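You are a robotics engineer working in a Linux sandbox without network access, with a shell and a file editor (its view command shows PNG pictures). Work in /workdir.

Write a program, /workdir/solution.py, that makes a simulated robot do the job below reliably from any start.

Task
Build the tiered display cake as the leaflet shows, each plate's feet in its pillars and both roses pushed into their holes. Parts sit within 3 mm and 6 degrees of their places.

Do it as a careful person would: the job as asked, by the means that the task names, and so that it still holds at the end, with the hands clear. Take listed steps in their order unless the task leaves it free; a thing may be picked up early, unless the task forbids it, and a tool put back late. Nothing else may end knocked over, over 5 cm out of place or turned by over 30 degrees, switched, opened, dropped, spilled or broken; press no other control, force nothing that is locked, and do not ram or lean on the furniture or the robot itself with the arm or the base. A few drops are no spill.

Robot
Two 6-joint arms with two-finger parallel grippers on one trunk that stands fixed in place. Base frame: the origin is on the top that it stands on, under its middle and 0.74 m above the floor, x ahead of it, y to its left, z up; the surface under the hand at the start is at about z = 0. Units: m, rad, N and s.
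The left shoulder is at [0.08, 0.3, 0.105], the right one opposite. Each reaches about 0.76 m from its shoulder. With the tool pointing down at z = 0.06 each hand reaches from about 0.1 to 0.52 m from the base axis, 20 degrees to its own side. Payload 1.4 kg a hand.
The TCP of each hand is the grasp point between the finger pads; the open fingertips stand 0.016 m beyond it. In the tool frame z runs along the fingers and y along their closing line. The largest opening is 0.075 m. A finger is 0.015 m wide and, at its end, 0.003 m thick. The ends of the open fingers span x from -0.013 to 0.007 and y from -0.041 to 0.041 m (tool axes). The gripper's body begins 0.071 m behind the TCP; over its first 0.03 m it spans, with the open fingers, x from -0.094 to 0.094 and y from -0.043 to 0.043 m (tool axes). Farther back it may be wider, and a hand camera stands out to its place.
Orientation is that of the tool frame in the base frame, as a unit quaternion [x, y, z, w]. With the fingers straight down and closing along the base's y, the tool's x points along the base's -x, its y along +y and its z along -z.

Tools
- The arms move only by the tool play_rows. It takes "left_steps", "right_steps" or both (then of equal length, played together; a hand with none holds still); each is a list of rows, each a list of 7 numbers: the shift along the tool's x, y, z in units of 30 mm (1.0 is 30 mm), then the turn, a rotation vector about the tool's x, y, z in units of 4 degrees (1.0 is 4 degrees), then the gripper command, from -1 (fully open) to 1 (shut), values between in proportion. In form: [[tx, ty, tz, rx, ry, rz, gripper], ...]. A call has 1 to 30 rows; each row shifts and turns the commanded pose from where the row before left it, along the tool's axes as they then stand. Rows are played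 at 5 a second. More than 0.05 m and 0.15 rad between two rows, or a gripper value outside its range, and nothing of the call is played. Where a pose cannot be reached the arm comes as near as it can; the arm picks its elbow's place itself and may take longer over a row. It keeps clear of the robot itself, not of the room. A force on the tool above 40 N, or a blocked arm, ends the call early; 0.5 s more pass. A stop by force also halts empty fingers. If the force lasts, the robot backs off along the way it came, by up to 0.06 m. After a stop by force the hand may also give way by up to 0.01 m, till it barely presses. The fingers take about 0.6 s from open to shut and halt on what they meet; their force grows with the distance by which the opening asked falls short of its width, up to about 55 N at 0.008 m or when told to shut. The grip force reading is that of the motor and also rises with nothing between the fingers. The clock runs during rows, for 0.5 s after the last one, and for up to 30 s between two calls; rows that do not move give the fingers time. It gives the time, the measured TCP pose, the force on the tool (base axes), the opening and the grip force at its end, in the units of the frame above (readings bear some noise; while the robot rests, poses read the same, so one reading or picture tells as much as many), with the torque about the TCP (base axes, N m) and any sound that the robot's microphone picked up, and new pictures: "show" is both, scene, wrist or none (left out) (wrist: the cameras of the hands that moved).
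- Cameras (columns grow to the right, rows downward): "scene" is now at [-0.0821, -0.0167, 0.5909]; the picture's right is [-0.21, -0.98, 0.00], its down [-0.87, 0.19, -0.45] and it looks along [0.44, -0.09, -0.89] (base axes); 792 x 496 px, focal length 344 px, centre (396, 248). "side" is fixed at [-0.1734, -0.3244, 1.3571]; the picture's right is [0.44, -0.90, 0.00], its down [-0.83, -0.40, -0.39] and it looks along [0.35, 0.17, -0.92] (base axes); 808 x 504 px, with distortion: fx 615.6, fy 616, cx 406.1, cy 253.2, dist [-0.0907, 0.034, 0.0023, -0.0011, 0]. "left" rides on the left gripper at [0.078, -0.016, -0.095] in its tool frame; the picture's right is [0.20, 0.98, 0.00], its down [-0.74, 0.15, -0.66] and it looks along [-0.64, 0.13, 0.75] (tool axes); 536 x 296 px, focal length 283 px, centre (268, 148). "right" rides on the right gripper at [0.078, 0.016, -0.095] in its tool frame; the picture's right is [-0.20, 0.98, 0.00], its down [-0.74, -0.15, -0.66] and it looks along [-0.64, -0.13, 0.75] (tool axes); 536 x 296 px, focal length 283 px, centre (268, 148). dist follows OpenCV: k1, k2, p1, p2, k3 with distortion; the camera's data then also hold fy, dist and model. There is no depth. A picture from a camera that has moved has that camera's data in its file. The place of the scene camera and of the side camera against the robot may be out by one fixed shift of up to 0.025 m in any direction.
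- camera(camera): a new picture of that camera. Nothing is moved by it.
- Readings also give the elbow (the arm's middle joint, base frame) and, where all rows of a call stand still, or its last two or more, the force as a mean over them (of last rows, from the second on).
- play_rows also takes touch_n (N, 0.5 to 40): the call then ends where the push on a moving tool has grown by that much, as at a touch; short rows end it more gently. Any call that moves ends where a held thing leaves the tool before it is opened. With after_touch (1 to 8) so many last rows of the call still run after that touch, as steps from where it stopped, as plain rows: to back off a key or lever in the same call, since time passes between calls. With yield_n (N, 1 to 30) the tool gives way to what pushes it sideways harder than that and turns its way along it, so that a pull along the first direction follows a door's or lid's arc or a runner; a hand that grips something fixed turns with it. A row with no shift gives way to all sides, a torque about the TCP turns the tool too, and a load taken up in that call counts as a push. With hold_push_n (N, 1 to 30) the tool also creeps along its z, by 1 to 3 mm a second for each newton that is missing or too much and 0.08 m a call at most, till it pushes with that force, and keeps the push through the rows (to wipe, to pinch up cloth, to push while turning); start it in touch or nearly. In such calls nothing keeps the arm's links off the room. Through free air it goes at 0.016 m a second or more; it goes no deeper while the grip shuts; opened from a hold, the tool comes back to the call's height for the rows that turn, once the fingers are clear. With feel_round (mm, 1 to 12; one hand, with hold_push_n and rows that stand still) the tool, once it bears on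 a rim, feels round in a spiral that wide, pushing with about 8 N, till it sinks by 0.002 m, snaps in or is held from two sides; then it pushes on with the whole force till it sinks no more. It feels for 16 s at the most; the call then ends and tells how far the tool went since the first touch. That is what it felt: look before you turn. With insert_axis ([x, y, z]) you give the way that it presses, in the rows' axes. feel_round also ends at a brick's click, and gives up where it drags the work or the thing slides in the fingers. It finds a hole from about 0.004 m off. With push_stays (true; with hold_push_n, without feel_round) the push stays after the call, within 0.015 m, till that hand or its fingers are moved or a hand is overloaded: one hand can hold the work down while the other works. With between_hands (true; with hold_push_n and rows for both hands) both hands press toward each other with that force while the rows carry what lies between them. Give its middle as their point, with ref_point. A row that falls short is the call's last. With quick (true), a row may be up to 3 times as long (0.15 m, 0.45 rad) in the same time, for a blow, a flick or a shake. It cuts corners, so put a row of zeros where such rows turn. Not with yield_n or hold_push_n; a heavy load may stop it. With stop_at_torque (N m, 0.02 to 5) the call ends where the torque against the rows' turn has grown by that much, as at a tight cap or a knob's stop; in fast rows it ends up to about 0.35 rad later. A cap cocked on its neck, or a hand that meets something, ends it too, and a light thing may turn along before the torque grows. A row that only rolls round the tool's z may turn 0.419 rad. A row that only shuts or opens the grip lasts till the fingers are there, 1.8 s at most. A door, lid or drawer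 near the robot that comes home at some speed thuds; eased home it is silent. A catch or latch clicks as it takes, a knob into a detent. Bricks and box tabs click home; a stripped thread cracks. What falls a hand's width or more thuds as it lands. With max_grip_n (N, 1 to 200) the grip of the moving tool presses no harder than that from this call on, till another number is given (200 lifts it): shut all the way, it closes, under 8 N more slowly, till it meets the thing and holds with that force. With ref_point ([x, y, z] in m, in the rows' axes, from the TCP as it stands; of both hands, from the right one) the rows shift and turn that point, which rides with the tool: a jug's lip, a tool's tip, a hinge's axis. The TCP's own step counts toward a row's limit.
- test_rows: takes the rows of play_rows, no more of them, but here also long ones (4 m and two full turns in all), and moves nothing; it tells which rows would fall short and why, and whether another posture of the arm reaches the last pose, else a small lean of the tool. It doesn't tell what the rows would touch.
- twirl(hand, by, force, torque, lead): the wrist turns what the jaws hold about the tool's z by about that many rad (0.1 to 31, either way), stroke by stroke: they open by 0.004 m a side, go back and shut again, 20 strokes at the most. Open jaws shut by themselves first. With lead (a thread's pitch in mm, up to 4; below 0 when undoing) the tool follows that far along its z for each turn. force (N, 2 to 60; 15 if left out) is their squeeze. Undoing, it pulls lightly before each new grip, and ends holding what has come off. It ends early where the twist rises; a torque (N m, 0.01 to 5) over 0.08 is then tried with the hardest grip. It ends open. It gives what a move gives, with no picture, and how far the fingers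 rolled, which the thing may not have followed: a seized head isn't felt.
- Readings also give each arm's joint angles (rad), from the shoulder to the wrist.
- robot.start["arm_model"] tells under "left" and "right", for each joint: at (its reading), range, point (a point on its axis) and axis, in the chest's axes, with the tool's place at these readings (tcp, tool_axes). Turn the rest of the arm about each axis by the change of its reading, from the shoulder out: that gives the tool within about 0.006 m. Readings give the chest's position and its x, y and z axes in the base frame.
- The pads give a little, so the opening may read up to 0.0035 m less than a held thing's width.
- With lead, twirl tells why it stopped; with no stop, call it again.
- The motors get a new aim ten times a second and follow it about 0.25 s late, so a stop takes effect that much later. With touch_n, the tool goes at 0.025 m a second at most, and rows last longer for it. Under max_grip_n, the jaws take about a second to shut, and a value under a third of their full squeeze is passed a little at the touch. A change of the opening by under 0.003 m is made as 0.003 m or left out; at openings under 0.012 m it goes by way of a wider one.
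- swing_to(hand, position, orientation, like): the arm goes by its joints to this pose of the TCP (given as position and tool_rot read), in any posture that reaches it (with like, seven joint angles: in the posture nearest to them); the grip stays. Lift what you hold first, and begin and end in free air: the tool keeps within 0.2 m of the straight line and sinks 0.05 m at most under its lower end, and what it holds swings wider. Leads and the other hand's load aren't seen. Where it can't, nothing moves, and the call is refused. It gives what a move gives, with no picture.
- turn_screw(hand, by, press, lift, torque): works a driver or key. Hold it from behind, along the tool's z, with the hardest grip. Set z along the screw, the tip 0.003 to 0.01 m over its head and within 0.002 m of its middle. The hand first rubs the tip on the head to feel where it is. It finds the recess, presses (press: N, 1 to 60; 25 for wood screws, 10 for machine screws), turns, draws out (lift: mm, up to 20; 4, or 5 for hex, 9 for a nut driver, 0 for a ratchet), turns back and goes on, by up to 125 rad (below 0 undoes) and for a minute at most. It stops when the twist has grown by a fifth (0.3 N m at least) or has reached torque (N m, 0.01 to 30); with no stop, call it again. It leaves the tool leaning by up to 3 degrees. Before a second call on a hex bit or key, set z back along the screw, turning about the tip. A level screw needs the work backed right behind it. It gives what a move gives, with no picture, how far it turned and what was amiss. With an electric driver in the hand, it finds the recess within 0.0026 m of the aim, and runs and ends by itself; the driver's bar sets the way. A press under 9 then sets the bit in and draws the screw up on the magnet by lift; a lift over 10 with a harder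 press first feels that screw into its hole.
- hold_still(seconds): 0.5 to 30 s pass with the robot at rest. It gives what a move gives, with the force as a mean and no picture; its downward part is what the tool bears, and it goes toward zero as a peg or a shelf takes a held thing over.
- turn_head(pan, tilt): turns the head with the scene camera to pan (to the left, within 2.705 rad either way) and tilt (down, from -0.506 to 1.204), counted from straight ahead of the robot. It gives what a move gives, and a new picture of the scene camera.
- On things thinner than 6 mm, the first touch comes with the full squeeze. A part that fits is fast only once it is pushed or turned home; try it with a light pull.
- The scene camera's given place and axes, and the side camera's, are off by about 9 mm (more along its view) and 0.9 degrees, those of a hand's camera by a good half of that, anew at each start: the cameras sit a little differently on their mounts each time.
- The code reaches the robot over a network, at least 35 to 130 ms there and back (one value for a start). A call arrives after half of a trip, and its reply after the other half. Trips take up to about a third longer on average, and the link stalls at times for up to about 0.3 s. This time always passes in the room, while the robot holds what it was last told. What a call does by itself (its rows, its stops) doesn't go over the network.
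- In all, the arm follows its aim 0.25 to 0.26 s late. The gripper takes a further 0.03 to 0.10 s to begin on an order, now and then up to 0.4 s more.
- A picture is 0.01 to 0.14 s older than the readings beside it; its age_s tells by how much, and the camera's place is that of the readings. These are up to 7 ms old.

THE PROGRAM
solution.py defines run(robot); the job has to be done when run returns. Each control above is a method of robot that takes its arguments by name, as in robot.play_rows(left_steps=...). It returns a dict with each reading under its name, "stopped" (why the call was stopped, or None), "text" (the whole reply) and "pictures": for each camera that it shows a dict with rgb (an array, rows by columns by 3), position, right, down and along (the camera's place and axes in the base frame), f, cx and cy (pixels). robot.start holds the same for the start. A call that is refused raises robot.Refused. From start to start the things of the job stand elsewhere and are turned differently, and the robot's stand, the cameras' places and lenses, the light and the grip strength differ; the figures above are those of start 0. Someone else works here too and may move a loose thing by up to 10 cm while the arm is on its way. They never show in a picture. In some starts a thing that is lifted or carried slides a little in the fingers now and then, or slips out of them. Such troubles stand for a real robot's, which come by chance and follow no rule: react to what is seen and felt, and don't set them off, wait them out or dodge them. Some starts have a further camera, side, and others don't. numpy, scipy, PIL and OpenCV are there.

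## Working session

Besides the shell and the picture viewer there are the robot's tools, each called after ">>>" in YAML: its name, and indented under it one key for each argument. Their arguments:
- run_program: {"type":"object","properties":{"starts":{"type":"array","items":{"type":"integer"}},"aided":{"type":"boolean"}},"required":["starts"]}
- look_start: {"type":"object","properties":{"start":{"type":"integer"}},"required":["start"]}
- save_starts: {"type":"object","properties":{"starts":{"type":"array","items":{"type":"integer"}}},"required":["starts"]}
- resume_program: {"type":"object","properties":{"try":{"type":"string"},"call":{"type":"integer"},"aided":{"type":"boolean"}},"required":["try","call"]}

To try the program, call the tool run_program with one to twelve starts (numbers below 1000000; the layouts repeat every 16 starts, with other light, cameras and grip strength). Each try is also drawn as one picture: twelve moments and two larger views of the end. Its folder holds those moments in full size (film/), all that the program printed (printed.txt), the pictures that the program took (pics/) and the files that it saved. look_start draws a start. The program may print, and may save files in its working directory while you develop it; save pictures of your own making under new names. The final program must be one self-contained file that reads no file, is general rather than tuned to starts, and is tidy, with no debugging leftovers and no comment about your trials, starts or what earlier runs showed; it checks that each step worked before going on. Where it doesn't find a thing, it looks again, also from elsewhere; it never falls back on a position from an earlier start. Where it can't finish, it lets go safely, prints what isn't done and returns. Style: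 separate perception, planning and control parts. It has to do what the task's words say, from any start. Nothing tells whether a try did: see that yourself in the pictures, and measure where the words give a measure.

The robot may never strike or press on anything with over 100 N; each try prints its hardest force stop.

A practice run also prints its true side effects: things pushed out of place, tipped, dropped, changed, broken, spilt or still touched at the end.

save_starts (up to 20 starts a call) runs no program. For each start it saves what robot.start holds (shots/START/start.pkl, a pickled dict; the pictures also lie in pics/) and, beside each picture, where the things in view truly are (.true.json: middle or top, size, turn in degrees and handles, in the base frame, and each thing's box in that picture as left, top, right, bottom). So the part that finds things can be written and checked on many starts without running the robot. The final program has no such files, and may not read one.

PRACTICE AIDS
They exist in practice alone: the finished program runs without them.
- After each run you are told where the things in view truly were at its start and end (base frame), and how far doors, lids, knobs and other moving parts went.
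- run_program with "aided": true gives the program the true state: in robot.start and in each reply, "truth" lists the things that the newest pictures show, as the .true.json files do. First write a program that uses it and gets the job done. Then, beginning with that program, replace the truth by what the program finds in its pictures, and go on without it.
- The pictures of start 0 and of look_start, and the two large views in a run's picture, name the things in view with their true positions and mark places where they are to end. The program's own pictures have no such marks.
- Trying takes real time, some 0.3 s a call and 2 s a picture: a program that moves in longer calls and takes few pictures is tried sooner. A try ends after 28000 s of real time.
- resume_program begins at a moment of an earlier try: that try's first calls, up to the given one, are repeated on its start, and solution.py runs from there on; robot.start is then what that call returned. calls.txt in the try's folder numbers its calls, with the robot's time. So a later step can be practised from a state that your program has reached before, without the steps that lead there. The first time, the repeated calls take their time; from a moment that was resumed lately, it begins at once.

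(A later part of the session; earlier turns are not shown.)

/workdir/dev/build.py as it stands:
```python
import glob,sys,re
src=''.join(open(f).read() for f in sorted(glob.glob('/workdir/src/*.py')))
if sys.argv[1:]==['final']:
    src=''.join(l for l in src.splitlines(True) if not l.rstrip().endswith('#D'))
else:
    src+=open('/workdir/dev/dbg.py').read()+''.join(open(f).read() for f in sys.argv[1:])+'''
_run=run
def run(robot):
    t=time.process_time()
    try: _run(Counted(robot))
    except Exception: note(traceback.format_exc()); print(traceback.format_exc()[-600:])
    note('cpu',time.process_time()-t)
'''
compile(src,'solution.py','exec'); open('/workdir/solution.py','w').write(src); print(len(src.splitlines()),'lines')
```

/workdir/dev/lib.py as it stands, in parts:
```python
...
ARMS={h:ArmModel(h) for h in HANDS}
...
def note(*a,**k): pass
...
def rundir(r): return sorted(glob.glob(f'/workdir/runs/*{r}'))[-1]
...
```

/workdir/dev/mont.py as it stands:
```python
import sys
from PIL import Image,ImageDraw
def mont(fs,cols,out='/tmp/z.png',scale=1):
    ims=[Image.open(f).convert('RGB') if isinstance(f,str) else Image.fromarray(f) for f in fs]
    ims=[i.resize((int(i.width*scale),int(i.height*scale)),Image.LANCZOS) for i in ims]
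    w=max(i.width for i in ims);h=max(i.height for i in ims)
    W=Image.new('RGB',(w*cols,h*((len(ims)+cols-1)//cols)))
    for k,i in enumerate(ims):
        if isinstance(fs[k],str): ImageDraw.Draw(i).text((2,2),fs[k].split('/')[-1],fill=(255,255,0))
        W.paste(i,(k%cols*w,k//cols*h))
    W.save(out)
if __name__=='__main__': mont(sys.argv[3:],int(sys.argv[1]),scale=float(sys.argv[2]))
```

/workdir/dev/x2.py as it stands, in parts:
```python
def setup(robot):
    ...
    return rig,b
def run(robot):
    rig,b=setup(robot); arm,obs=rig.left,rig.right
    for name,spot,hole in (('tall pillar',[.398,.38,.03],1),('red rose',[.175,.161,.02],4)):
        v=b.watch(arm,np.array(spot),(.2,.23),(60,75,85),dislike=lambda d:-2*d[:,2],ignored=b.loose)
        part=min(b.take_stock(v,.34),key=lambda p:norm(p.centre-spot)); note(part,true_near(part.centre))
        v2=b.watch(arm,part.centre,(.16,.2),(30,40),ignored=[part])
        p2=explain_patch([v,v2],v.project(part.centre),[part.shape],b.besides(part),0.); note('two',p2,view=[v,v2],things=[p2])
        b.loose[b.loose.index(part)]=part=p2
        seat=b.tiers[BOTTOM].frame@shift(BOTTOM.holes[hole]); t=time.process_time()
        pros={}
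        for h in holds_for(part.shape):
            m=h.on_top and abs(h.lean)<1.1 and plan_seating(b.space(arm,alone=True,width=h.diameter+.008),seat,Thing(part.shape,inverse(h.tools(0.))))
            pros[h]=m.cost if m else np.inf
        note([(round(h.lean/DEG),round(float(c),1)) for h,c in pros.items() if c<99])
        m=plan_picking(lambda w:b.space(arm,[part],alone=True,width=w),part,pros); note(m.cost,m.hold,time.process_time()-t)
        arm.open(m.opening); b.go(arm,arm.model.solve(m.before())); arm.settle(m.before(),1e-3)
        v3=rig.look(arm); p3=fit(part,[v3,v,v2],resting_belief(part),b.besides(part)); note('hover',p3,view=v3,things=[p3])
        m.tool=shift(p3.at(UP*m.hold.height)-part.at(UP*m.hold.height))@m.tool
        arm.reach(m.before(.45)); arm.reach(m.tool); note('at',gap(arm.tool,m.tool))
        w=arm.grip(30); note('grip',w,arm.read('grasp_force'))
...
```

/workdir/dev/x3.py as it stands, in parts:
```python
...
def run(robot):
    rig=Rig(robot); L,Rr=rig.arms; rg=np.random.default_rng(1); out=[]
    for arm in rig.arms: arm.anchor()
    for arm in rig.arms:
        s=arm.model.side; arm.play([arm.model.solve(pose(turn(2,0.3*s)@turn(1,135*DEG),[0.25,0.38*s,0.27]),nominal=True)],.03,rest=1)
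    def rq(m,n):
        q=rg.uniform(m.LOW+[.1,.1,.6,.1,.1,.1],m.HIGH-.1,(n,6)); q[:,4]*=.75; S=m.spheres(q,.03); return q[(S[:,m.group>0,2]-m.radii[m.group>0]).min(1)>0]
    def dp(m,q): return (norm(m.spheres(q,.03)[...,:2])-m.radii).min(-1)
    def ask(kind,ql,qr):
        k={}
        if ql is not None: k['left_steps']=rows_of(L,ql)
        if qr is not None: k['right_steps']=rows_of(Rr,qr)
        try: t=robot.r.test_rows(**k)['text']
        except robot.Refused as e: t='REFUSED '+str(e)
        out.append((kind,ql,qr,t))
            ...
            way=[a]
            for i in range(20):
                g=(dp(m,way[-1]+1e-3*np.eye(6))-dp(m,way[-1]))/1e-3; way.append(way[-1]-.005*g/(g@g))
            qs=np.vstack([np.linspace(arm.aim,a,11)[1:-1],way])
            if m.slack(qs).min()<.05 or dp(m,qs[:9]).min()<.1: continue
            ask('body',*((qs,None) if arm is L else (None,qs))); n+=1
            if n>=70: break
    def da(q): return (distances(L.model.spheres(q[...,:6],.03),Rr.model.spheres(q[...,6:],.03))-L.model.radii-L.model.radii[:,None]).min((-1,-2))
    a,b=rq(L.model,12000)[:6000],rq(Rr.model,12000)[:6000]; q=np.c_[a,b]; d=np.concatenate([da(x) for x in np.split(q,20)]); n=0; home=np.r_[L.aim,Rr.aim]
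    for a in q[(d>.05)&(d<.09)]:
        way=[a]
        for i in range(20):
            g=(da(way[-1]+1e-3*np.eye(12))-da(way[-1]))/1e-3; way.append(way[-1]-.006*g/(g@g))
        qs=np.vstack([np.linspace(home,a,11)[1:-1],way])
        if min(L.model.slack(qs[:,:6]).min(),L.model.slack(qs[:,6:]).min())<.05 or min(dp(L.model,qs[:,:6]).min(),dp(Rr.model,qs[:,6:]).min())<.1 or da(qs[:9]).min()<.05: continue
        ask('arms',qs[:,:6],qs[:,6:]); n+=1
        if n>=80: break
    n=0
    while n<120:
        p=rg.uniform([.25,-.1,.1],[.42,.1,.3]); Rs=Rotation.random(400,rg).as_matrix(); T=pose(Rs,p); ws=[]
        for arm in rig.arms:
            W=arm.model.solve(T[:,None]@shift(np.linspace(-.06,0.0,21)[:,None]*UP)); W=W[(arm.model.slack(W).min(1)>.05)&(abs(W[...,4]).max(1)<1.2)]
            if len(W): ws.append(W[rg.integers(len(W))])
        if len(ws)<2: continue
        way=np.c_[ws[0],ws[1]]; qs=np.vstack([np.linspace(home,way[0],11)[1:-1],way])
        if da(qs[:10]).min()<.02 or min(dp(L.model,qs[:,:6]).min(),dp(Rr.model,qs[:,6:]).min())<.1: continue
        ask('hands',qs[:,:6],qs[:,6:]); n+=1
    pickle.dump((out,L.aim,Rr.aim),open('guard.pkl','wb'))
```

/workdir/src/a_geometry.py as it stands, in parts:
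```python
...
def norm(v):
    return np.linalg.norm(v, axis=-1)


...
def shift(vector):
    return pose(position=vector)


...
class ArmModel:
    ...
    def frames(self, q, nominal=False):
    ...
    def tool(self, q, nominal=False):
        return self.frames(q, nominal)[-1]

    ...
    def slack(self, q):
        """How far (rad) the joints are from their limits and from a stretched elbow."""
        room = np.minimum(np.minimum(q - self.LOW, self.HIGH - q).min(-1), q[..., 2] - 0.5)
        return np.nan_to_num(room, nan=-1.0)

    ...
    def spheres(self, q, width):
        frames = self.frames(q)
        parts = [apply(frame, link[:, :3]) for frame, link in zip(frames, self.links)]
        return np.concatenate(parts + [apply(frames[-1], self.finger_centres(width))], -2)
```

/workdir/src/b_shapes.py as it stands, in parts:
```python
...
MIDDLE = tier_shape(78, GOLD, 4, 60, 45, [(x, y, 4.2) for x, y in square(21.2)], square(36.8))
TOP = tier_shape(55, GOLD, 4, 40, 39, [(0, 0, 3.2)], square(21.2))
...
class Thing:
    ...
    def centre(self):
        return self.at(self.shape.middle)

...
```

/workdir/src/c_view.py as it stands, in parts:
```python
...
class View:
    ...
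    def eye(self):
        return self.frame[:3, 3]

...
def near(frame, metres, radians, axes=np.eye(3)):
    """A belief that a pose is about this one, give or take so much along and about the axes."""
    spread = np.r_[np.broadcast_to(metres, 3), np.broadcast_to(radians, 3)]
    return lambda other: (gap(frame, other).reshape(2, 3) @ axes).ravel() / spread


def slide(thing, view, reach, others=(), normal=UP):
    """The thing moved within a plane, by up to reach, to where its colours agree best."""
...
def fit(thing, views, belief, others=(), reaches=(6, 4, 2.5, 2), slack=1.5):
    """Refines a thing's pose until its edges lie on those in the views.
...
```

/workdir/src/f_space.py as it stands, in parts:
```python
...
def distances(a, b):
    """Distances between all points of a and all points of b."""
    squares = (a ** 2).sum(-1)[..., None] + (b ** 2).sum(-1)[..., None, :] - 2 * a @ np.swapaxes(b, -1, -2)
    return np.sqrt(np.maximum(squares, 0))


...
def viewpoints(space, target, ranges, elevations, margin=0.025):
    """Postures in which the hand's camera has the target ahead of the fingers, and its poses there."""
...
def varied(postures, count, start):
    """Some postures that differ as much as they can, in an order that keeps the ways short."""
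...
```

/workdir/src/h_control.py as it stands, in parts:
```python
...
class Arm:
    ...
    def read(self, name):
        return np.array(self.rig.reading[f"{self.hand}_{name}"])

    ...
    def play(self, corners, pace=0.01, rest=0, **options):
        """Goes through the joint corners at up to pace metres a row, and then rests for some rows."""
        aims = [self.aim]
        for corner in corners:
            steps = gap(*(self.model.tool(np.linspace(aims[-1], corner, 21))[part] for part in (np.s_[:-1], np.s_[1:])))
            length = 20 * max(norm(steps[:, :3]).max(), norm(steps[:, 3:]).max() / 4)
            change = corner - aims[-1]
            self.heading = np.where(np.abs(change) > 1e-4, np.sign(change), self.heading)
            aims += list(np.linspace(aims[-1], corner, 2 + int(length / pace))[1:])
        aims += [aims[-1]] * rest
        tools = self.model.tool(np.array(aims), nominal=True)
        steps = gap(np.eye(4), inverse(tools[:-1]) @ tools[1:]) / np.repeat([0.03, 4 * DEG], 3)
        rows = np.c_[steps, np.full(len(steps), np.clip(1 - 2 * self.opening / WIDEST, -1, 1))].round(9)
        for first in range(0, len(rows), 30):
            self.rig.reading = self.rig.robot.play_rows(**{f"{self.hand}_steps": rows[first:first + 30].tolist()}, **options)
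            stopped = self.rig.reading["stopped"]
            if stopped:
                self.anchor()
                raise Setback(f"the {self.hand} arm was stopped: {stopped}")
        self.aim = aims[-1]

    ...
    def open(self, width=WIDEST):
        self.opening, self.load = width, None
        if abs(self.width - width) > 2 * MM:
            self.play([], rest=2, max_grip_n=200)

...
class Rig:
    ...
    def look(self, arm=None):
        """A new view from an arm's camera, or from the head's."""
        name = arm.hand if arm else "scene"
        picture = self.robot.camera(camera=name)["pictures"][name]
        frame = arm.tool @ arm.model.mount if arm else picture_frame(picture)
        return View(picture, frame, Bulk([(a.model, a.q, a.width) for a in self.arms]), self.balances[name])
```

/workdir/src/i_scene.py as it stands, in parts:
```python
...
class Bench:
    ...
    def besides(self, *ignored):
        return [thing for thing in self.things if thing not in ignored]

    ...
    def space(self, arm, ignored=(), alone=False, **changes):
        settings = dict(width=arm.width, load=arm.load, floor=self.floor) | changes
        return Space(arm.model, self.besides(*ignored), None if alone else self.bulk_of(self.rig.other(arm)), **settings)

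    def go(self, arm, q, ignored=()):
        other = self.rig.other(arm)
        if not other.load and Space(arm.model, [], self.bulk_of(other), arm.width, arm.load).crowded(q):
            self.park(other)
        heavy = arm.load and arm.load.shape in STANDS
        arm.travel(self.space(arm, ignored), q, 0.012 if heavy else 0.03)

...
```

```bash
cd /workdir && cat > /tmp/a.py <<'E'
exec(open('/workdir/dev/lib.py').read())
import re,collections
out,hl,hr=pickle.load(open('runs/009_start10/guard.pkl','rb'))
def pts(m,q):
    F=m.frames(q); w=F[3]@shift(m.LINK); return np.array([F[2][:3,3],F[3][:3,3],w[:3,3],F[4][:3,3]])
for k,ql,qr,t in out:
    r=re.search(r'\(row (\d+): ([^;]*); short by ([\d.]+) m and ([\d.]+)',t)
    if k=='body' and r:
        m,q=(ARMS['left'],ql) if ql is not None else (ARMS['right'],qr); n=int(r[1])-1
        S=m.spheres(q[n],.03); d=norm(S[:,:2])-m.radii; j=d.argmin(); P=pts(m,q[n])
        print(n,r[2][-12:],'d %.3f'%d[j],m.group[j],S[j],'el,j4,wr,tcp',norm(P[:,:2]),P[:,2],np.degrees(q[n]).round())
    if k=='arms':
        n=int(r[1])-1 if r else -1; L,R=ARMS['left'],ARMS['right']; D=distances(L.spheres(ql[n],.03),R.spheres(qr[n],.03))-L.radii-L.radii[:,None]; i,j=np.unravel_index(D.argmin(),D.shape)
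        print('arms',n,D.min(),L.group[i],L.group[j])
print('free:')
for k,ql,qr,t in out:
    if k=='body' and 'every' in t:
        m,q=(ARMS['left'],ql) if ql is not None else (ARMS['right'],qr); S=m.spheres(q[-1],.03); d=norm(S[:,:2])-m.radii; j=d.argmin(); print('(%.3f %d %s %s)'%(d[j],m.group[j],S[j].round(2),norm(pts(m,q[-1])[:,:2]).min().round(3)),end=' ')
E
python3 /tmp/a.py
```

```text
8 robot's body d 0.135 5 [0.09  0.115 0.214] el,j4,wr,tcp [0.414 0.246 0.241 0.18 ] [0.315 0.354 0.281 0.127] [-54. -37. 132.  75. -31.  14.]
19 robot's body d 0.064 2 [-0.075  0.084  0.236] el,j4,wr,tcp [0.122 0.173 0.234 0.312] [0.191 0.43  0.413 0.381] [ 58. -71. 103.  72. -36. -81.]
22 he other arm d 0.052 2 [0.09  0.042 0.307] el,j4,wr,tcp [0.113 0.211 0.271 0.411] [0.266 0.291 0.256 0.185] [ -83.   52.   46.   20.    3. -101.]
28 robot's body d 0.008 2 [0.011 0.055 0.194] el,j4,wr,tcp [0.065 0.218 0.263 0.369] [0.143 0.344 0.403 0.509] [ 79. -82. 133. -14.  50. -78.]
6 robot's body d 0.122 5 [0.044 0.126 0.202] el,j4,wr,tcp [0.443 0.235 0.227 0.188] [0.302 0.343 0.27  0.119] [-67. -42. 136.  76. -31.   9.]
22 he other arm d 0.055 2 [0.085 0.058 0.312] el,j4,wr,tcp [0.135 0.132 0.184 0.319] [0.305 0.146 0.182 0.279] [-84.  41. 102. -82.  -9. 111.]
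19 robot's body d 0.067 2 [-0.088  0.074  0.194] el,j4,wr,tcp [0.123 0.146 0.198 0.339] [0.153 0.401 0.384 0.357] [ 57. -80. 104.  79. -25. 104.]
29 robot's body d 0.008 2 [0.001 0.056 0.233] el,j4,wr,tcp [0.075 0.183 0.181 0.244] [0.185 0.413 0.487 0.624] [ 76. -72. 112. -41.  29.  23.]
8 this posture d 0.113 2 [0.002 0.161 0.367] el,j4,wr,tcp [0.173 0.302 0.286 0.348] [0.317 0.531 0.604 0.67 ] [ 67. -37.  82. -58.  52.  82.]
29 robot's body d 0.004 2 [0.006 0.052 0.202] el,j4,wr,tcp [0.066 0.198 0.236 0.361] [0.152 0.368 0.431 0.537] [ 78. -80. 125. -13.  25.  -5.]
26 robot's body d 0.019 5 [0.012 0.017 0.119] el,j4,wr,tcp [0.262 0.197 0.194 0.042] [0.366 0.252 0.179 0.115] [-63.   9. 122.  60. -57. -34.]
12 robot's body d 0.093 1 [-0.084  0.121  0.157] el,j4,wr,tcp [0.145 0.148 0.174 0.306] [0.159 0.399 0.444 0.556] [ 51. -78.  74. -49.  31.  27.]
9 robot's body d 0.118 4 [-0.024  0.133  0.127] el,j4,wr,tcp [0.467 0.237 0.212 0.158] [0.286 0.269 0.201 0.041] [-76. -47. 154.  48.  10. -77.]
29 robot's body d 0.005 2 [0.01  0.052 0.185] el,j4,wr,tcp [0.064 0.209 0.283 0.42 ] [0.134 0.34  0.35  0.337] [ 79. -84. 133.  33. -35. -49.]
25 robot's body d 0.031 2 [-0.038  0.07   0.213] el,j4,wr,tcp [0.088 0.208 0.192 0.239] [0.163 0.375 0.447 0.585] [ 67. -77. 124. -60.  50. -61.]
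23 robot's body d 0.038 2 [-0.046  0.073  0.263] el,j4,wr,tcp [0.11  0.117 0.15  0.237] [0.227 0.479 0.542 0.622] [ 65. -63.  78.  16. -44.   4.]
19 robot's body d 0.063 2 [-0.073  0.083  0.21 ] el,j4,wr,tcp [0.117 0.199 0.188 0.309] [0.162 0.384 0.457 0.539] [ 58. -78. 120. -52.  52.  43.]
29 robot's body d 0.014 2 [-0.013  0.061  0.251] el,j4,wr,tcp [0.086 0.157 0.145 0.151] [0.206 0.448 0.52  0.692] [ 73. -67.  98. -40.  16. -47.]
26 he other arm d 0.020 2 [0.055 0.007 0.345] el,j4,wr,tcp [0.187 0.089 0.122 0.227] [0.349 0.313 0.377 0.496] [-91.  23.  89. -81. -20.  28.]
29 robot's body d 0.007 2 [0.011 0.054 0.179] el,j4,wr,tcp [0.063 0.218 0.218 0.241] [0.128 0.327 0.401 0.557] [ 79. -85. 137. -51.  11.  76.]
23 robot's body d 0.037 2 [0.072 0.004 0.323] el,j4,wr,tcp [0.122 0.167 0.166 0.163] [0.299 0.258 0.184 0.016] [-88.  43.  70.  67.  -2.  59.]
21 robot's body d 0.053 4 [-0.038  0.06   0.62 ] el,j4,wr,tcp [0.202 0.207 0.199 0.173] [0.249 0.501 0.551 0.679] [ 38. -57.  76. -66.  -7. -54.]
14 robot's body d 0.077 2 [-0.101  0.074  0.198] el,j4,wr,tcp [0.132 0.126 0.132 0.267] [0.167 0.418 0.487 0.591] [ 54. -76.  84.  12.  51. -33.]
29 robot's body d 0.004 2 [0.009 0.052 0.183] el,j4,wr,tcp [0.063 0.207 0.274 0.424] [0.133 0.34  0.373 0.405] [ 78. -84. 133.  15. -44.  40.]
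19 robot's body d 0.052 3 [-0.062  0.068  0.588] el,j4,wr,tcp [0.191 0.156 0.119 0.235] [0.326 0.576 0.631 0.722] [ 62. -33.  38. -46.  49.  34.]
16 robot's body d 0.079 5 [-0.048  0.077  0.64 ] el,j4,wr,tcp [0.208 0.2   0.2   0.118] [0.283 0.527 0.601 0.735] [ 38. -48.  47.  10. -46.  54.]
20 robot's body d 0.051 1 [ 0.098 -0.038  0.177] el,j4,wr,tcp [0.104 0.238 0.306 0.476] [0.18  0.075 0.072 0.069] [ 82.  73.  55. -36. -45.  93.]
5 this posture d 0.160 2 [-0.063 -0.199  0.364] el,j4,wr,tcp [0.219 0.266 0.297 0.427] [0.319 0.558 0.618 0.73 ] [-39. -36.  68.   3. -14. -59.]
21 robot's body d 0.044 2 [0.079 0.001 0.177] el,j4,wr,tcp [0.132 0.086 0.134 0.3  ] [0.307 0.097 0.1   0.105] [ 86.  40. 120. -73. -28.  86.]
27 robot's body d 0.013 3 [-0.047 -0.027  0.588] el,j4,wr,tcp [0.118 0.081 0.09  0.132] [0.256 0.504 0.577 0.736] [-69. -55.  59.   6.  22. -46.]
9 robot's body d 0.104 2 [-0.099 -0.116  0.276] el,j4,wr,tcp [0.166 0.153 0.153 0.151] [0.258 0.491 0.565 0.734] [-49. -55.  46.   6.   5. -20.]
11 robot's body d 0.107 1 [-0.094 -0.13   0.157] el,j4,wr,tcp [0.159 0.158 0.161 0.281] [0.158 0.41  0.469 0.58 ] [ -48.  -78.   89.  -48.  -18. -101.]
8 robot's body d 0.126 5 [ 0.082 -0.11   0.15 ] el,j4,wr,tcp [0.474 0.243 0.211 0.21 ] [0.278 0.296 0.233 0.076] [ 76. -49. 149.  48.  -8. -29.]
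5 robot's body d 0.229 4 [ 0.19  -0.15   0.136] el,j4,wr,tcp [0.325 0.29  0.285 0.271] [0.362 0.295 0.224 0.073] [ 35. -13. 132.  75.   7. -13.]
29 robot's body d 0.009 2 [-0.    -0.057  0.225] el,j4,wr,tcp [0.073 0.194 0.21  0.282] [0.176 0.396 0.469 0.609] [-76. -74. 117. -30.  35. -38.]
18 robot's body d 0.072 3 [-0.047 -0.103  0.591] el,j4,wr,tcp [0.198 0.19  0.147 0.2  ] [0.331 0.583 0.637 0.746] [-62. -31.  43. -55. -25. -67.]
24 robot's body d 0.043 5 [-0.021 -0.039  0.641] el,j4,wr,tcp [0.218 0.222 0.219 0.064] [0.284 0.513 0.586 0.651] [-34. -47.  36.  20.  67. -12.]
28 robot's body d 0.014 2 [-0.012 -0.06   0.234] el,j4,wr,tcp [0.079 0.185 0.258 0.422] [0.186 0.413 0.42  0.416] [-73. -72. 112.  45. -16. -65.]
26 robot's body d 0.020 2 [-0.01  -0.067  0.278] el,j4,wr,tcp [0.104 0.096 0.145 0.295] [0.244 0.496 0.55  0.622] [-73. -58.  70.  32. -38.  19.]
29 robot's body d 0.006 2 [ 0.005 -0.054  0.235] el,j4,wr,tcp [0.075 0.172 0.127 0.092] [0.188 0.421 0.479 0.624] [-77. -72. 108. -74.  19.  21.]
29 robot's body d 0.006 2 [ 0.005 -0.054  0.244] el,j4,wr,tcp [0.08  0.155 0.121 0.111] [0.2   0.44  0.506 0.651] [-77. -69. 100. -58.  41. -47.]
14 he other arm d 0.081 2 [ 0.113 -0.026  0.337] el,j4,wr,tcp [0.18  0.158 0.207 0.334] [0.338 0.281 0.318 0.396] [ 79.  28.  89. -57.  24. -79.]
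26 robot's body d 0.023 2 [-0.04  -0.058  0.229] el,j4,wr,tcp [0.091 0.129 0.197 0.357] [0.187 0.436 0.422 0.359] [-68. -72.  96.  76.  -9. -38.]
27 robot's body d 0.015 2 [-0.015 -0.061  0.244] el,j4,wr,tcp [0.084 0.169 0.123 0.157] [0.198 0.434 0.491 0.55 ] [-73. -69. 104. -74.  55.  67.]
21 robot's body d 0.041 2 [ 0.074 -0.048  0.31 ] el,j4,wr,tcp [0.121 0.146 0.18  0.295] [0.296 0.167 0.104 0.016] [ 87.  44.  91.  14. -44. -66.]
25 robot's body d 0.021 4 [ 0.038 -0.009  0.618] el,j4,wr,tcp [0.152 0.133 0.133 0.071] [0.277 0.527 0.601 0.746] [-58. -49.  56.  -7.  18.  99.]
19 robot's body d 0.066 2 [-0.091 -0.069  0.189] el,j4,wr,tcp [0.122 0.125 0.151 0.243] [0.153 0.405 0.463 0.567] [-57. -79.  95.  23.  21. -33.]
14 robot's body d 0.079 2 [-0.1   -0.078  0.204] el,j4,wr,tcp [0.134 0.134 0.154 0.289] [0.169 0.421 0.479 0.587] [-54. -76.  90.  24. -55. 100.]
28 robot's body d 0.006 2 [ 0.004 -0.054  0.232] el,j4,wr,tcp [0.075 0.176 0.237 0.37 ] [0.184 0.415 0.457 0.537] [-77. -72. 110.  18. -49.  90.]
arms 21 -0.017891439115525508 3 4
arms -1 -0.02294309993523768 4 5
arms -1 -0.020974990131356938 5 5
arms -1 -0.0051835033982912775 5 5
arms -1 -0.010972921256628963 5 5
arms -1 -0.01696142229156974 4 5
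arms 20 -0.004449076243989193 4 2
arms -1 -0.05350447280902345 3 4
arms -1 -0.0437177404747849 5 1
arms -1 -0.033387221795505656 5 2
arms 17 0.022748208302109656 1 5
free:
(0.015 5 [ 0.02 -0.01  0.53] 0.073) (0.020 1 [0.01 0.07 0.14] 0.065) (0.009 4 [0.03 0.01 0.24] 0.081) (0.020 2 [-0.01  0.07  0.25] 0.084) (0.012 5 [0.01 0.   0.31] 0.032) (0.015 5 [0.02 0.01 0.58] 0.1) (0.016 2 [0.03 0.06 0.27] 0.093) (0.020 4 [0.04 0.02 0.52] 0.065) (0.009 2 [0.03 0.04 0.51] 0.051) (0.014 4 [0.02 0.02 0.45] 0.123) (0.020 5 [0.01 0.02 0.23] 0.037) (0.019 2 [0.01 0.07 0.22] 0.069) (0.009 4 [0.01 0.02 0.24] 0.076) (0.016 5 [0.01 0.01 0.4 ] 0.04) (0.007 4 [0.01 0.02 0.23] 0.145) (0.021 5 [-0.02  0.02  0.52] 0.042) (0.012 3 [0.05 0.01 0.23] 0.063) (0.014 2 [0.01 0.06 0.21] 0.069) (0.015 4 [0.03 0.02 0.46] 0.132) (0.001 4 [-0.01  0.02  0.46] 0.119) (0.010 2 [ 0.04 -0.01  0.35] 0.098) (0.018 4 [0.03 0.01 0.35] 0.077) (0.015 2 [0.01 0.06 0.24] 0.077) (0.007 5 [0.   0.01 0.37] 0.028) (0.020 2 [-0.    0.07  0.27] 0.092) (0.009 4 [ 0.01 -0.02  0.31] 0.129) (0.004 2 [0.05 0.   0.33] 0.046) (0.017 5 [0.01 0.02 0.21] 0.033) (0.018 5 [0.   0.02 0.22] 0.04) (0.014 5 [ 0.02 -0.02  0.62] 0.126) (0.018 5 [0.01 0.02 0.26] 0.041) (0.017 2 [-0.01  0.06  0.2 ] 0.069) (0.010 4 [0.   0.03 0.22] 0.098) (0.020 4 [0.03 0.   0.63] 0.088) (0.005 4 [0.03 0.01 0.38] 0.05) (0.004 5 [0.01 0.01 0.21] 0.102) (0.019 4 [0.01 0.03 0.26] 0.089) (0.020 5 [0.02 0.01 0.51] 0.038) (0.011 5 [0.01 0.02 0.3 ] 0.09) (0.007 5 [0.01 0.01 0.64] 0.02) (0.003 5 [-0.    0.    0.45] 0.023) (0.003 4 [0.03 0.01 0.42] 0.048) (0.016 5 [0.03 0.   0.64] 0.12) (0.004 4 [0.02 0.   0.48] 0.071) (0.015 4 [ 0.03 -0.01  0.01] 0.132) (0.019 5 [ 0.01 -0.03  0.23] 0.091) (0.018 4 [ 0.01 -0.03  0.24] 0.136) (0.016 3 [ 0.02 -0.05  0.26] 0.114) (0.008 5 [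 0.02 -0.01  0.65] 0.073) (0.020 5 [ 0.01 -0.03  0.25] 0.108) (0.012 2 [0.05 0.01 0.4 ] 0.054) (0.014 2 [ 0.01 -0.06  0.23] 0.072) (0.010 2 [ 0.04 -0.01  0.35] 0.114) (0.007 4 [ 0.04 -0.01  0.21] 0.054) (0.003 4 [ 0.01 -0.02  0.27] 0.135) (0.006 5 [ 0.01 -0.02  0.24] 0.079) (0.002 3 [ 0.04 -0.    0.42] 0.043) (0.003 5 [ 0.   -0.    0.42] 0.022) (0.001 5 [ 0.   -0.    0.34] 0.023) (0.009 3 [-0.04 -0.03  0.55] 0.079) (0.015 2 [ 0.01 -0.06  0.21] 0.068) (0.011 5 [ 0.02 -0.01  0.66] 0.099) (0.011 2 [ 0.02 -0.06  0.26] 0.089) (0.020 2 [ 0.03 -0.06  0.27] 0.093) (0.005 5 [ 0.   -0.01  0.17] 0.028) (0.006 2 [-0.04 -0.03  0.5 ] 0.048) (0.013 2 [-0.01 -0.06  0.23] 0.077) (0.020 2 [ 0.01 -0.07  0.24] 0.075) (0.015 2 [ 0.   -0.06  0.24] 0.077) (0.004 5 [ 0.   -0.01  0.24] 0.026) (0.016 5 [ 0.01 -0.02  0.29] 0.04) (0.004 4 [0.03 0.01 0.27] 0.056) (0.006 2 [ 0.05 -0.    0.38] 0.048) (0.011 2 [ 0.01 -0.06  0.24] 0.077) (0.006 5 [ 0.   -0.01  0.23] 0.028) (0.016 2 [ 0.02 -0.06  0.24] 0.076) (0.016 2 [ 0.03 -0.06  0.27] 0.094) (0.012 5 [ 0.01 -0.01  0.2 ] 0.031) (0.008 4 [ 0.03 -0.02  0.17] 0.054) (0.015 5 [ 0.01 -0.01  0.49] 0.037) (0.013 5 [0.01 0.   0.24] 0.034) (0.012 2 [ 0.   -0.06  0.25] 0.081) (0.016 5 [ 0.01 -0.01  0.5 ] 0.037) (0.009 2 [ 0.01 -0.06  0.19] 0.064) (0.020 2 [ 0.   -0.07  0.25] 0.075) (0.006 4 [ 0.01 -0.02  0.23] 0.144) (0.009 5 [ 0.   -0.01  0.24] 0.031) (0.019 4 [-0.02 -0.03  0.38] 0.103) (0.017 2 [ 0.06 -0.01  0.5 ] 0.059) (0.003 5 [-0.   -0.    0.42] 0.02) (0.016 3 [ 0.03 -0.05  0.57] 0.118) 
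```

```bash
cd /workdir && python3 - <<'E'
s=open('dev/x3.py').read()
a=s.index("    for arm in rig.arms:\n        m=arm.model; q=rq"); b=s.index("    def da(q)")
s=s[:a]+'''    def do(m,q):
        S=m.spheres(q,.075); own=m.group<2; return (distances(S[...,m.group>2,:],S[...,own,:])-m.radii[own]-m.radii[m.group>2][:,None]).min((-1,-2))
    for arm in rig.arms:
        m=arm.model; q=rq(m,60000); q=q[abs(q[:,0])<1.8]; d=do(m,q); n=0
        for a in q[(d>.06)&(d<.07)]:
            way=[a]
            for i in range(20):
                g=(do(m,way[-1]+1e-3*np.eye(6))-do(m,way[-1]))/1e-3; way.append(way[-1]-.0035*g/(g@g))
            qs=np.vstack([np.linspace(arm.aim,a,11)[1:-1],way])
            if m.slack(qs).min()<.05 or dp(m,qs[:9]).min()<.1 or do(m,qs[:9]).min()<.055: continue
            ask('body',*((qs,None) if arm is L else (None,qs))); n+=1
            if n>=70: break
'''+s[b:]
s=s.replace("a,b=rq(L.model,12000)[:6000],rq(Rr.model,12000)[:6000]; q=np.c_[a,b]","a,b=rq(L.model,60000),rq(Rr.model,60000); a=a[(a[:,0]<0)&(a[:,0]>-1.4)][:6000]; b=b[(b[:,0]>0)&(b[:,0]<1.4)][:6000]; q=np.c_[a,b]").replace("n>=80","n>=150")
a=s.index("    n=0\n    while n<120"); b=s.index("    pickle.dump")
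s=s[:a]+s[b:]
open('dev/x3.py','w').write(s.replace('.03),Rr','.075),Rr').replace('6:],.03)','6:],.075)'))
E
python3 dev/build.py dev/x3.py
```

```text
1366 lines
```

>>> run_program:
  starts: [10]
  aided: true

```text
start 10: the program ran to its end; ended at 41 s after 281 calls; force stops 0; side effects: none; picture: runs/010_start10/film.png
truly, at the start (base frame, m): middle cake tier middle [0.29, -0.3, 0.063], turned -90.0 degrees; top cake tier middle [0.455, -0.305, 0.06], turned -90.0 degrees; tall pillar middle [0.103, 0.061, 0.032], turned -42.0 degrees; short pillar middle [0.154, 0.433, 0.009], turned 15.0 degrees; tall pillar middle [0.408, 0.108, 0.011], turned -92.0 degrees; short pillar middle [0.203, 0.266, 0.009], turned 4.0 degrees; tall pillar middle [0.247, 0.08, 0.011], turned 126.0 degrees; short pillar middle [0.231, 0.144, 0.009], turned -39.0 degrees; tall pillar middle [0.398, 0.38, 0.032], turned -130.0 degrees; short pillar middle [0.316, 0.41, 0.009], turned -170.0 degrees; pink sugar rose middle [0.42, 0.166, 0.019], turned 85.0 degrees; red sugar rose middle [0.175, 0.161, 0.019], turned 126.0 degrees; leaflet middle [0.561, 0.204, 0.133], turned -89.0 degrees; bottom cake tier middle [0.31, -0.05, 0.032], turned -90.0 degrees
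truly, at the end (base frame, m): middle cake tier middle [0.29, -0.3, 0.063], turned -90.0 degrees; top cake tier middle [0.455, -0.305, 0.06], turned -90.0 degrees; tall pillar middle [0.103, 0.061, 0.032], turned -42.0 degrees; short pillar middle [0.154, 0.433, 0.009], turned 15.0 degrees; tall pillar middle [0.408, 0.108, 0.011], turned -92.0 degrees; short pillar middle [0.203, 0.266, 0.009], turned 4.0 degrees; tall pillar middle [0.247, 0.08, 0.011], turned 126.0 degrees; short pillar middle [0.231, 0.144, 0.009], turned -39.0 degrees; tall pillar middle [0.398, 0.38, 0.032], turned -130.0 degrees; short pillar middle [0.316, 0.41, 0.009], turned -170.0 degrees; pink sugar rose middle [0.42, 0.166, 0.019], turned 85.0 degrees; red sugar rose middle [0.175, 0.161, 0.019], turned 126.0 degrees; bottom cake tier middle [0.31, -0.05, 0.032], turned -90.0 degrees; leaflet middle [0.561, 0.204, 0.133], turned -89.0 degrees
```

```bash
cd /workdir && cat > /tmp/a.py <<'E'
exec(open('/workdir/dev/lib.py').read())
import re,collections
out,hl,hr=pickle.load(open(rundir('start10')+'/guard.pkl','rb'))
B=[];A=[]
for k,ql,qr,t in out:
    r=re.search(r'\(row (\d+): ([^;]*); short by ([\d.]+) m and ([\d.]+)',t); n=int(r[1])-1 if r else -1
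    if r and 'meet' not in r[2]: continue
    if k=='body':
        m,q=(ARMS['left'],ql) if ql is not None else (ARMS['right'],qr)
        S=m.spheres(q[n],.075); own=m.group<2; D=distances(S[m.group>2],S[own])-m.radii[own]-m.radii[m.group>2][:,None]; i,j=np.unravel_index(D.argmin(),D.shape)
        B.append((round(D.min()*1e3),int(m.group[m.group>2][i]),int(j),'X' if r else '-'))
    if k=='arms':
        L,R=ARMS['left'],ARMS['right']; D=distances(L.spheres(ql[n],.075),R.spheres(qr[n],.075))-L.radii-L.radii[:,None]; i,j=np.unravel_index(D.argmin(),D.shape)
        A.append((round(D.min()*1e3),*sorted([int(L.group[i]),int(L.group[j])]),'X' if r else '-'))
print(' '.join('%d:%d/%d%s'%b for b in sorted(B)))
print(' '.join('%d:%d/%d%s'%b for b in sorted(A)))
E
python3 /tmp/a.py
```

```text
-9:4/1- -9:4/1X -9:4/2X -9:4/2X -9:4/3- -8:4/1- -8:4/1- -8:4/1- -8:4/1- -8:4/1X -8:4/2X -7:4/1- -7:4/1- -7:4/1- -7:4/2- -7:4/3- -6:4/1- -6:4/1- -6:4/1- -6:4/1- -6:4/3- -6:4/3- -5:4/1- -5:4/1- -5:4/1X -5:4/1X -5:4/2X -5:4/2X -5:4/3X -5:4/4- -4:4/1- -4:4/1- -4:4/1- -4:4/1X -4:4/2- -4:4/2- -4:4/3- -4:4/3- -3:4/1- -3:4/1- -3:4/1- -3:4/1X -3:4/2- -3:4/2X -3:4/3X -3:4/3X -2:4/1- -2:4/1- -2:4/1- -2:4/1X -2:4/1X -2:4/1X -2:4/2- -2:4/2- -2:4/2- -2:4/2- -2:4/2- -2:4/2X -2:4/3- -2:4/3- -1:4/0X -1:4/1- -1:4/1- -1:4/1- -1:4/1- -1:4/1- -1:4/1X -1:4/1X -1:4/1X -1:4/2- -1:4/2X -1:4/3- -1:5/1X 0:4/1- 0:4/1- 0:4/1- 0:4/1- 0:4/1X 0:4/1X 0:4/1X 0:4/2- 0:4/2- 0:4/3- 0:4/3- 0:5/1X 0:5/1X 0:5/1X 1:4/1X 1:4/1X 1:4/2X 1:5/1X 2:4/1X 2:4/1X 2:5/1X 2:5/1X 2:5/1X 2:5/1X 3:5/1X 3:5/1X 3:5/1X 3:5/1X 3:5/1X 4:5/1X 4:5/1X 4:5/1X 4:5/1X 5:4/1X 5:5/1X 5:5/1X 5:5/1X 5:5/1X 5:5/1X 6:4/1X 6:5/1X 6:5/1X 6:5/1X 7:5/1X 7:5/1X 7:5/1X 8:5/1X 8:5/1X 9:4/0X 9:5/1X 10:4/1X 10:5/1X 10:5/1X 11:4/3X 11:5/1X 12:5/1X 13:4/1X 18:4/1X 20:4/1X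 20:5/1X 28:5/1X 30:4/1X 34:4/1X 36:5/1X 40:5/1X 47:5/1X 58:5/1X
-58:3/4- -57:3/4- -56:2/4- -55:2/2- -52:3/4- -51:3/5- -51:3/5- -50:3/5- -48:2/5- -47:2/5- -46:3/4- -44:2/4- -42:2/5- -42:2/5- -41:2/5- -41:2/5- -41:3/5- -41:3/5- -40:2/5- -40:3/5- -39:3/4- -39:4/5- -38:2/5- -38:2/5- -38:3/5- -38:3/5- -38:4/5- -36:2/5- -35:1/5- -35:2/5- -35:3/4- -35:4/4- -34:2/5- -34:2/5- -33:3/4- -32:4/4- -29:4/4- -29:4/5- -29:4/5- -28:4/5- -27:2/5- -27:4/5- -26:4/5- -26:4/5- -26:4/5- -26:4/5- -26:4/5- -26:4/5- -26:4/5- -26:4/5- -25:4/5- -25:4/5- -24:4/4X -23:3/4X -23:4/5- -21:4/5- -21:5/5- -20:3/4X -20:3/4X -20:4/5- -19:4/5- -19:5/5- -18:4/5- -18:4/5- -18:4/5- -18:5/5- -17:4/5- -17:4/5- -17:4/5- -17:4/5- -17:5/5- -16:4/5- -16:4/5- -16:4/5- -16:4/5- -16:4/5- -16:4/5- -15:3/4X -15:3/4X -15:4/5- -13:2/4X -13:4/5X -13:4/5X -12:3/4X -12:3/4X -12:3/5X -11:3/5X -11:4/5X -11:5/5- -11:5/5- -11:5/5- -11:5/5- -10:2/3X -10:5/5- -10:5/5- -10:5/5- -10:5/5- -10:5/5- -9:5/5- -9:5/5- -9:5/5- -9:5/5- -8:2/3X -8:2/3X -8:3/5X -8:5/5- -8:5/5- -7:2/4X -7:5/5- -6:5/5- -6:5/5- -5:3/5X -4:2/3X -3:4/5X -2:4/5X -1:2/3X -1:2/4X -1:2/5X -1:3/4X -1:5/5- -1:5/5- -1:5/5- -1:5/5- 0:2/3X 0:3/5X 2:2/5X 3:2/5X 3:3/5X 4:0/5X 4:2/5X 5:2/5X 7:1/5X 8:2/5X 9:4/5X 25:2/2X 36:2/5X 160:3/4X
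```

```bash
cd /workdir && cat > /tmp/a.py <<'E'
exec(open('/workdir/dev/lib.py').read())
import re,collections
D=[]
for run in ('009_start10','010_start10'):
  out,hl,hr=pickle.load(open(rundir(run)+'/guard.pkl','rb'))
  for k,ql,qr,t in out:
    r=re.search(r'\(row (\d+): ([^;]*); short by ([\d.]+) m and ([\d.]+)',t); n=int(r[1])-1 if r else -1
    if r and 'body' not in r[2]: continue
    if k=='body':
        m,q=(ARMS['left'],ql) if ql is not None else (ARMS['right'],qr)
        S=m.spheres(q[n],.075); own=m.group<2; Dm=distances(S[m.group>2],S[own])-m.radii[own]-m.radii[m.group>2][:,None]; i,j=np.unravel_index(Dm.argmin(),Dm.shape)
        if r and .012<Dm.min()<.09: print(run,n,m.side,round(Dm.min()*1e3),S[m.group>2][i]-m.base[:3,3],m.tool(q[n])[:3,3]-m.base[:3,3],np.degrees(q[n]).round())
E
python3 /tmp/a.py
```

```text
009_start10 9 1 31 [ 0.015 -0.104 -0.028] [ 0.029 -0.17  -0.064] [-76. -47. 154.  48.  10. -77.]
010_start10 23 1 13 [ 0.09  -0.04   0.032] [ 0.114 -0.126 -0.085] [-12. -48. 165.  46. -50.  96.]
010_start10 21 1 20 [ 0.067  0.054 -0.047] [ 0.114  0.089 -0.101] [ 73. -26. 157.  55. -43. 107.]
010_start10 20 1 28 [ 0.058 -0.072 -0.053] [ 0.159 -0.116 -0.08 ] [-81.   1. 148.  55.  39. 103.]
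010_start10 12 1 58 [ 0.005 -0.127 -0.05 ] [-0.02  -0.194 -0.076] [-66. -32. 157.  33. -23. -55.]
010_start10 22 1 20 [-0.079  0.033  0.034] [-0.128  0.1   -0.081] [ 92.  -9. 153.  46.  39.  35.]
010_start10 15 -1 47 [-0.062 -0.101 -0.029] [-0.123 -0.151 -0.045] [-84. -31. 157.  43. -39. -73.]
010_start10 17 -1 40 [-0.008 -0.112 -0.038] [ 0.007 -0.174 -0.08 ] [-79. -42. 156.  41. -22.  59.]
010_start10 19 -1 34 [ 0.085 -0.079  0.046] [ 0.047 -0.186 -0.081] [-42. -41. 164.  32. -52.  75.]
010_start10 22 -1 18 [-0.02   0.089  0.017] [ 0.017  0.144 -0.105] [ 41. -10. 153.  43.  30.  24.]
010_start10 19 -1 30 [ 0.053  0.089 -0.047] [ 0.153  0.18  -0.078] [ 22. -24. 160.   8.  39.  13.]
010_start10 18 -1 36 [ 0.056  0.096 -0.02 ] [ 0.014  0.154 -0.055] [ 38.   7. 138.  69.  30.  50.]
```

```bash
cd /workdir && grep -n "cake\|held" runs/008_start10/log.txt | head -8 | cut -c1-250; python3 - <<'E'
s=open('/workdir/dev/x2.py').read()
s=s[:s.index('def run(robot)')]+'''def run(robot):
    rig,b=setup(robot); b.floor=0.04
    T=[(rig.right,b.tiers[MIDDLE],(.15,.2),8),(rig.right,b.tiers[TOP],(.13,.18),7)]
    for name in ('tall pillar','short pillar','pink rose','red rose'):
        for p in [p for p in b.loose if p.name==name and p.centre[0]>.16][:1 if 'rose' in name else 2]: T.append((rig.left if p.centre[1]>0 else rig.right,p,(.13,.16,.19),5))
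    for arm,t,rs,n in T:
        q,_=viewpoints(b.space(arm,alone=True),t.centre,rs,(15,30,45,60,80),.02)
        for x in varied(q,n,arm.q):
            try: b.go(arm,x)
            except Setback as e: note(e); continue
            v=rig.look(arm); f=fit(slide(t,v,.015,b.besides(t)),[v],near(t.frame,.01,.05),b.besides(t)); note(t.name,f,view=v,things=[f],others=b.besides(t))
'''
open('/workdir/dev/x4.py','w').write(s)
p='/workdir/src/h_control.py'; s=open(p).read()
s=s.replace('''            stopped = self.rig.reading["stopped"]
            if stopped:
''','''            stopped = self.rig.reading["stopped"] or ("out of reach" in self.rig.reading["text"] and "out of reach")
            if stopped:
''')
open(p,'w').write(s)
E
python3 dev/build.py dev/x4.py
```

```text
35:c84 cake 0.9295 [ 0.0002 -0.0001 -0.0002 -0.0026  0.0006  0.0006] 
36:c84 cake 0.6005 [-0.0003  0.0007  0.0013  0.0038  0.0018  0.001 ] 
37:c84 held <tall pillar [ 0.2793 -0.0185  0.1178] tilt 0.5 az -162 s 0.39> [ 0.2795 -0.0184  0.0863] TRUE tall pillar [0.274, -0.015, 0.12] tilt 2 yaw 56.0 
38:c84 held <tall pillar [ 0.2781 -0.0176  0.121 ] tilt 1.4 az 115 s 0.34> [ 0.2784 -0.0183  0.0895] TRUE tall pillar [0.274, -0.015, 0.12] tilt 2 yaw 56.0 
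39:c84 held <tall pillar [ 0.2793 -0.0177  0.1185] tilt 0.5 az 141 s 0.35> [ 0.2796 -0.0179  0.087 ] TRUE tall pillar [0.274, -0.015, 0.12] tilt 2 yaw 56.0  #29 #30
86:c147 cake 0.7237 [ 0.0011 -0.0041  0.0028  0.0019  0.0005  0.    ] 
87:c147 cake 0 [0. 0. 0. 0. 0. 0.] 
88:c147 held <red rose [0.4312 0.2013 0.207 ] tilt 19.0 az 86 s 0.05> [0.4307 0.1953 0.1895] TRUE leaflet [0.561, 0.204, 0.133] tilt 0 yaw -89.0 
1345 lines
```

>>> run_program:
  starts: [6]
  aided: true

```text
start 6: the program ran to its end; ended at 194 s after 85 calls; force stops 0; side effects: none; picture: runs/011_start6/film.png
truly, at the start (base frame, m): middle cake tier middle [0.29, -0.45, 0.063], turned -90.0 degrees; top cake tier middle [0.455, -0.455, 0.06], turned -90.0 degrees; tall pillar middle [0.134, 0.028, 0.032], turned 113.0 degrees; short pillar middle [0.333, 0.308, 0.009], turned -151.0 degrees; tall pillar middle [0.413, 0.137, 0.032], turned -141.0 degrees; short pillar middle [0.195, -0.033, 0.009], turned 25.0 degrees; tall pillar middle [0.296, 0.268, 0.011], turned 175.0 degrees; short pillar middle [0.197, 0.098, 0.009], turned 174.0 degrees; tall pillar middle [0.118, 0.205, 0.032], turned -74.0 degrees; short pillar middle [0.407, -0.017, 0.009], turned -52.0 degrees; pink sugar rose middle [0.202, 0.17, 0.019], turned -132.0 degrees; red sugar rose middle [0.397, 0.065, 0.019], turned -177.0 degrees; bottom cake tier middle [0.31, -0.2, 0.032], turned -90.0 degrees; leaflet middle [0.566, 0.125, 0.133], turned -94.0 degrees
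truly, at the end (base frame, m): middle cake tier middle [0.29, -0.45, 0.063], turned -90.0 degrees; top cake tier middle [0.455, -0.455, 0.06], turned -90.0 degrees; tall pillar middle [0.134, 0.028, 0.032], turned 113.0 degrees; short pillar middle [0.333, 0.308, 0.009], turned -151.0 degrees; tall pillar middle [0.413, 0.137, 0.032], turned -141.0 degrees; short pillar middle [0.195, -0.033, 0.009], turned 25.0 degrees; tall pillar middle [0.296, 0.268, 0.011], turned 175.0 degrees; short pillar middle [0.197, 0.098, 0.009], turned 174.0 degrees; tall pillar middle [0.118, 0.205, 0.032], turned -74.0 degrees; short pillar middle [0.407, -0.017, 0.009], turned -52.0 degrees; pink sugar rose middle [0.202, 0.17, 0.019], turned -132.0 degrees; red sugar rose middle [0.397, 0.065, 0.019], turned -177.0 degrees; bottom cake tier middle [0.31, -0.2, 0.032], turned -90.0 degrees; leaflet middle [0.566, 0.125, 0.133], turned -94.0 degrees
.py", line 905, in varied
    chosen = [postures[np.argmin(effort(postures, start))]]
                       ~~~~~~~~~^^^^^^^^^^^^^^^^^^^^^^^^^
    return _wrapfunc(a, 'argmin', axis=axis, out=out, **kwds)
    return bound(*args, **kwds)
ValueError: attempt to get argmin of an empty sequence
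```

```bash
cd /workdir && cut -c1-200 runs/011_start6/log.txt | tail -75
```

```text
c7 cal left 0.4762 0.8037 0.02578  #1
c9 cal left 0.8392 0.7779 0.5588  #2
c11 cal left 0.814 0.8059 0.5071  #3
c13 cal left 0.9083 0.8265 0.893  #4
c15 cal left 0.8706 0.7722 0.8229  #5
c17 cal left 0.896 0.8072 0.9199  #6
c19 cal left 0.8449 0.7489 0.9199  #7
c21 cal left 0.8088 0.7624 0.8883  #8
c24 cal left 0.966 0.9034 0.9724  #9
c26 cal left 0.9082 0.8309 1.008  #10
c29 cal right 0.7201 0.9123 0.9637  #11
c31 cal right 0.96 0.8656 0.9274  #12
c33 cal right 0.802 0.8935 0.9009  #13
c35 cal right 0.9137 0.8765 0.8802  #14
c37 cal right 0.9109 0.8878 1.037  #15
c39 cal right 0.9767 0.9017 1.076  #16
c41 cal right 0.8556 0.8886 1.088  #17
c44 cal right 0.9559 0.9092 1.119  #18
c46 cal right 0.9761 0.8768 1.121  #19
c49 cal right 0.9763 0.8757 1.134  #20
c50 calibrated [ 0.608  -0.0125 -0.1263 -0.3471  0.2334 -0.3194  0.0754 -0.6243  0.0825  0.0826  0.4012  0.1214 -0.3736  0.0612  0.1307  1.0397 -0.1184 -1.421  -0.4131 -0.3582 -0.104   0.185  -0.23   
 -0.4252 -0.166  -0.4432 -0.029   1.313   1.3839 -1.021   0.0057  0.328  -0.348  -0.3245 -0.0742] [ 0.3141 -0.1972  0.    ] 
c52 tier < [ 0.2949 -0.449   0.0661] tilt 0.0 az -31 s 0.44>  #21
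c52 tier < [ 0.4603 -0.4542  0.0603] tilt 0.0 az 62 s 0.69>  #22
c54 stock [<pink rose [0.2049 0.1742 0.019 ] tilt 0.0 az -138 s 0.95> <red rose [0.4142 0.0695 0.0119] tilt 54.0 az 172 s 0.95> <tall pillar [0.1207 0.2079 0.0307] tilt 0.3 az 68 s 0.69> <tall pillar 
c56 middle tier <middle tier [ 0.2938 -0.4494  0.0655] tilt 1.3 az 158 s 0.53>  #24
c58 middle tier <middle tier [ 0.2928 -0.4513  0.0663] tilt 3.1 az -136 s 0.43>  #25
c60 middle tier <middle tier [ 0.2942 -0.4481  0.0684] tilt 3.9 az 55 s 0.55>  #26
c62 middle tier <middle tier [ 0.2937 -0.4481  0.0662] tilt 2.0 az 152 s 0.55>  #27
c65 middle tier <middle tier [ 0.2941 -0.4495  0.0694] tilt 3.7 az 108 s 0.51>  #28
c67 middle tier <middle tier [ 0.2924 -0.4505  0.0669] tilt 1.5 az 149 s 0.59>  #29
c69 middle tier <middle tier [ 0.2941 -0.4479  0.069 ] tilt 2.6 az -141 s 0.66>  #30
c71 middle tier <middle tier [ 0.2945 -0.4483  0.0654] tilt 1.6 az 58 s 0.56>  #31
c73 top tier <top tier [ 0.4596 -0.4541  0.0591] tilt 1.9 az 147 s 0.75>  #32
c75 top tier <top tier [ 0.459  -0.4516  0.0597] tilt 1.4 az 103 s 0.77>  #33
c77 top tier <top tier [ 0.4614 -0.4555  0.061 ] tilt 1.5 az 108 s 0.51>  #34
c79 top tier <top tier [ 0.4597 -0.4552  0.0613] tilt 3.6 az 139 s 0.63>  #35
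c81 top tier <top tier [ 0.4607 -0.4553  0.0614] tilt 3.5 az 168 s 0.65>  #36
c83 top tier <top tier [ 0.4604 -0.4533  0.0587] tilt 0.2 az 110 s 0.72>  #37
c85 top tier <top tier [ 0.4585 -0.4546  0.0589] tilt 1.5 az 71 s 0.75>  #38
c85 Traceback (most recent call last):
  File "solution.py", line 1343, in run
    try: _run(Counted(robot))
         ~~~~^^^^^^^^^^^^^^^^
  File "solution.py", line 1335, in run
    for x in varied(q,n,arm.q):
             ~~~~~~^^^^^^^^^^^
  File "solution.py", line 905, in varied
    chosen = [postures[np.argmin(effort(postures, start))]]
                       ~~~~~~~~~^^^^^^^^^^^^^^^^^^^^^^^^^
    return _wrapfunc(a, 'argmin', axis=axis, out=out, **kwds)
    return bound(*args, **kwds)
ValueError: attempt to get argmin of an empty sequence
 
c85 cpu 31.89 
```

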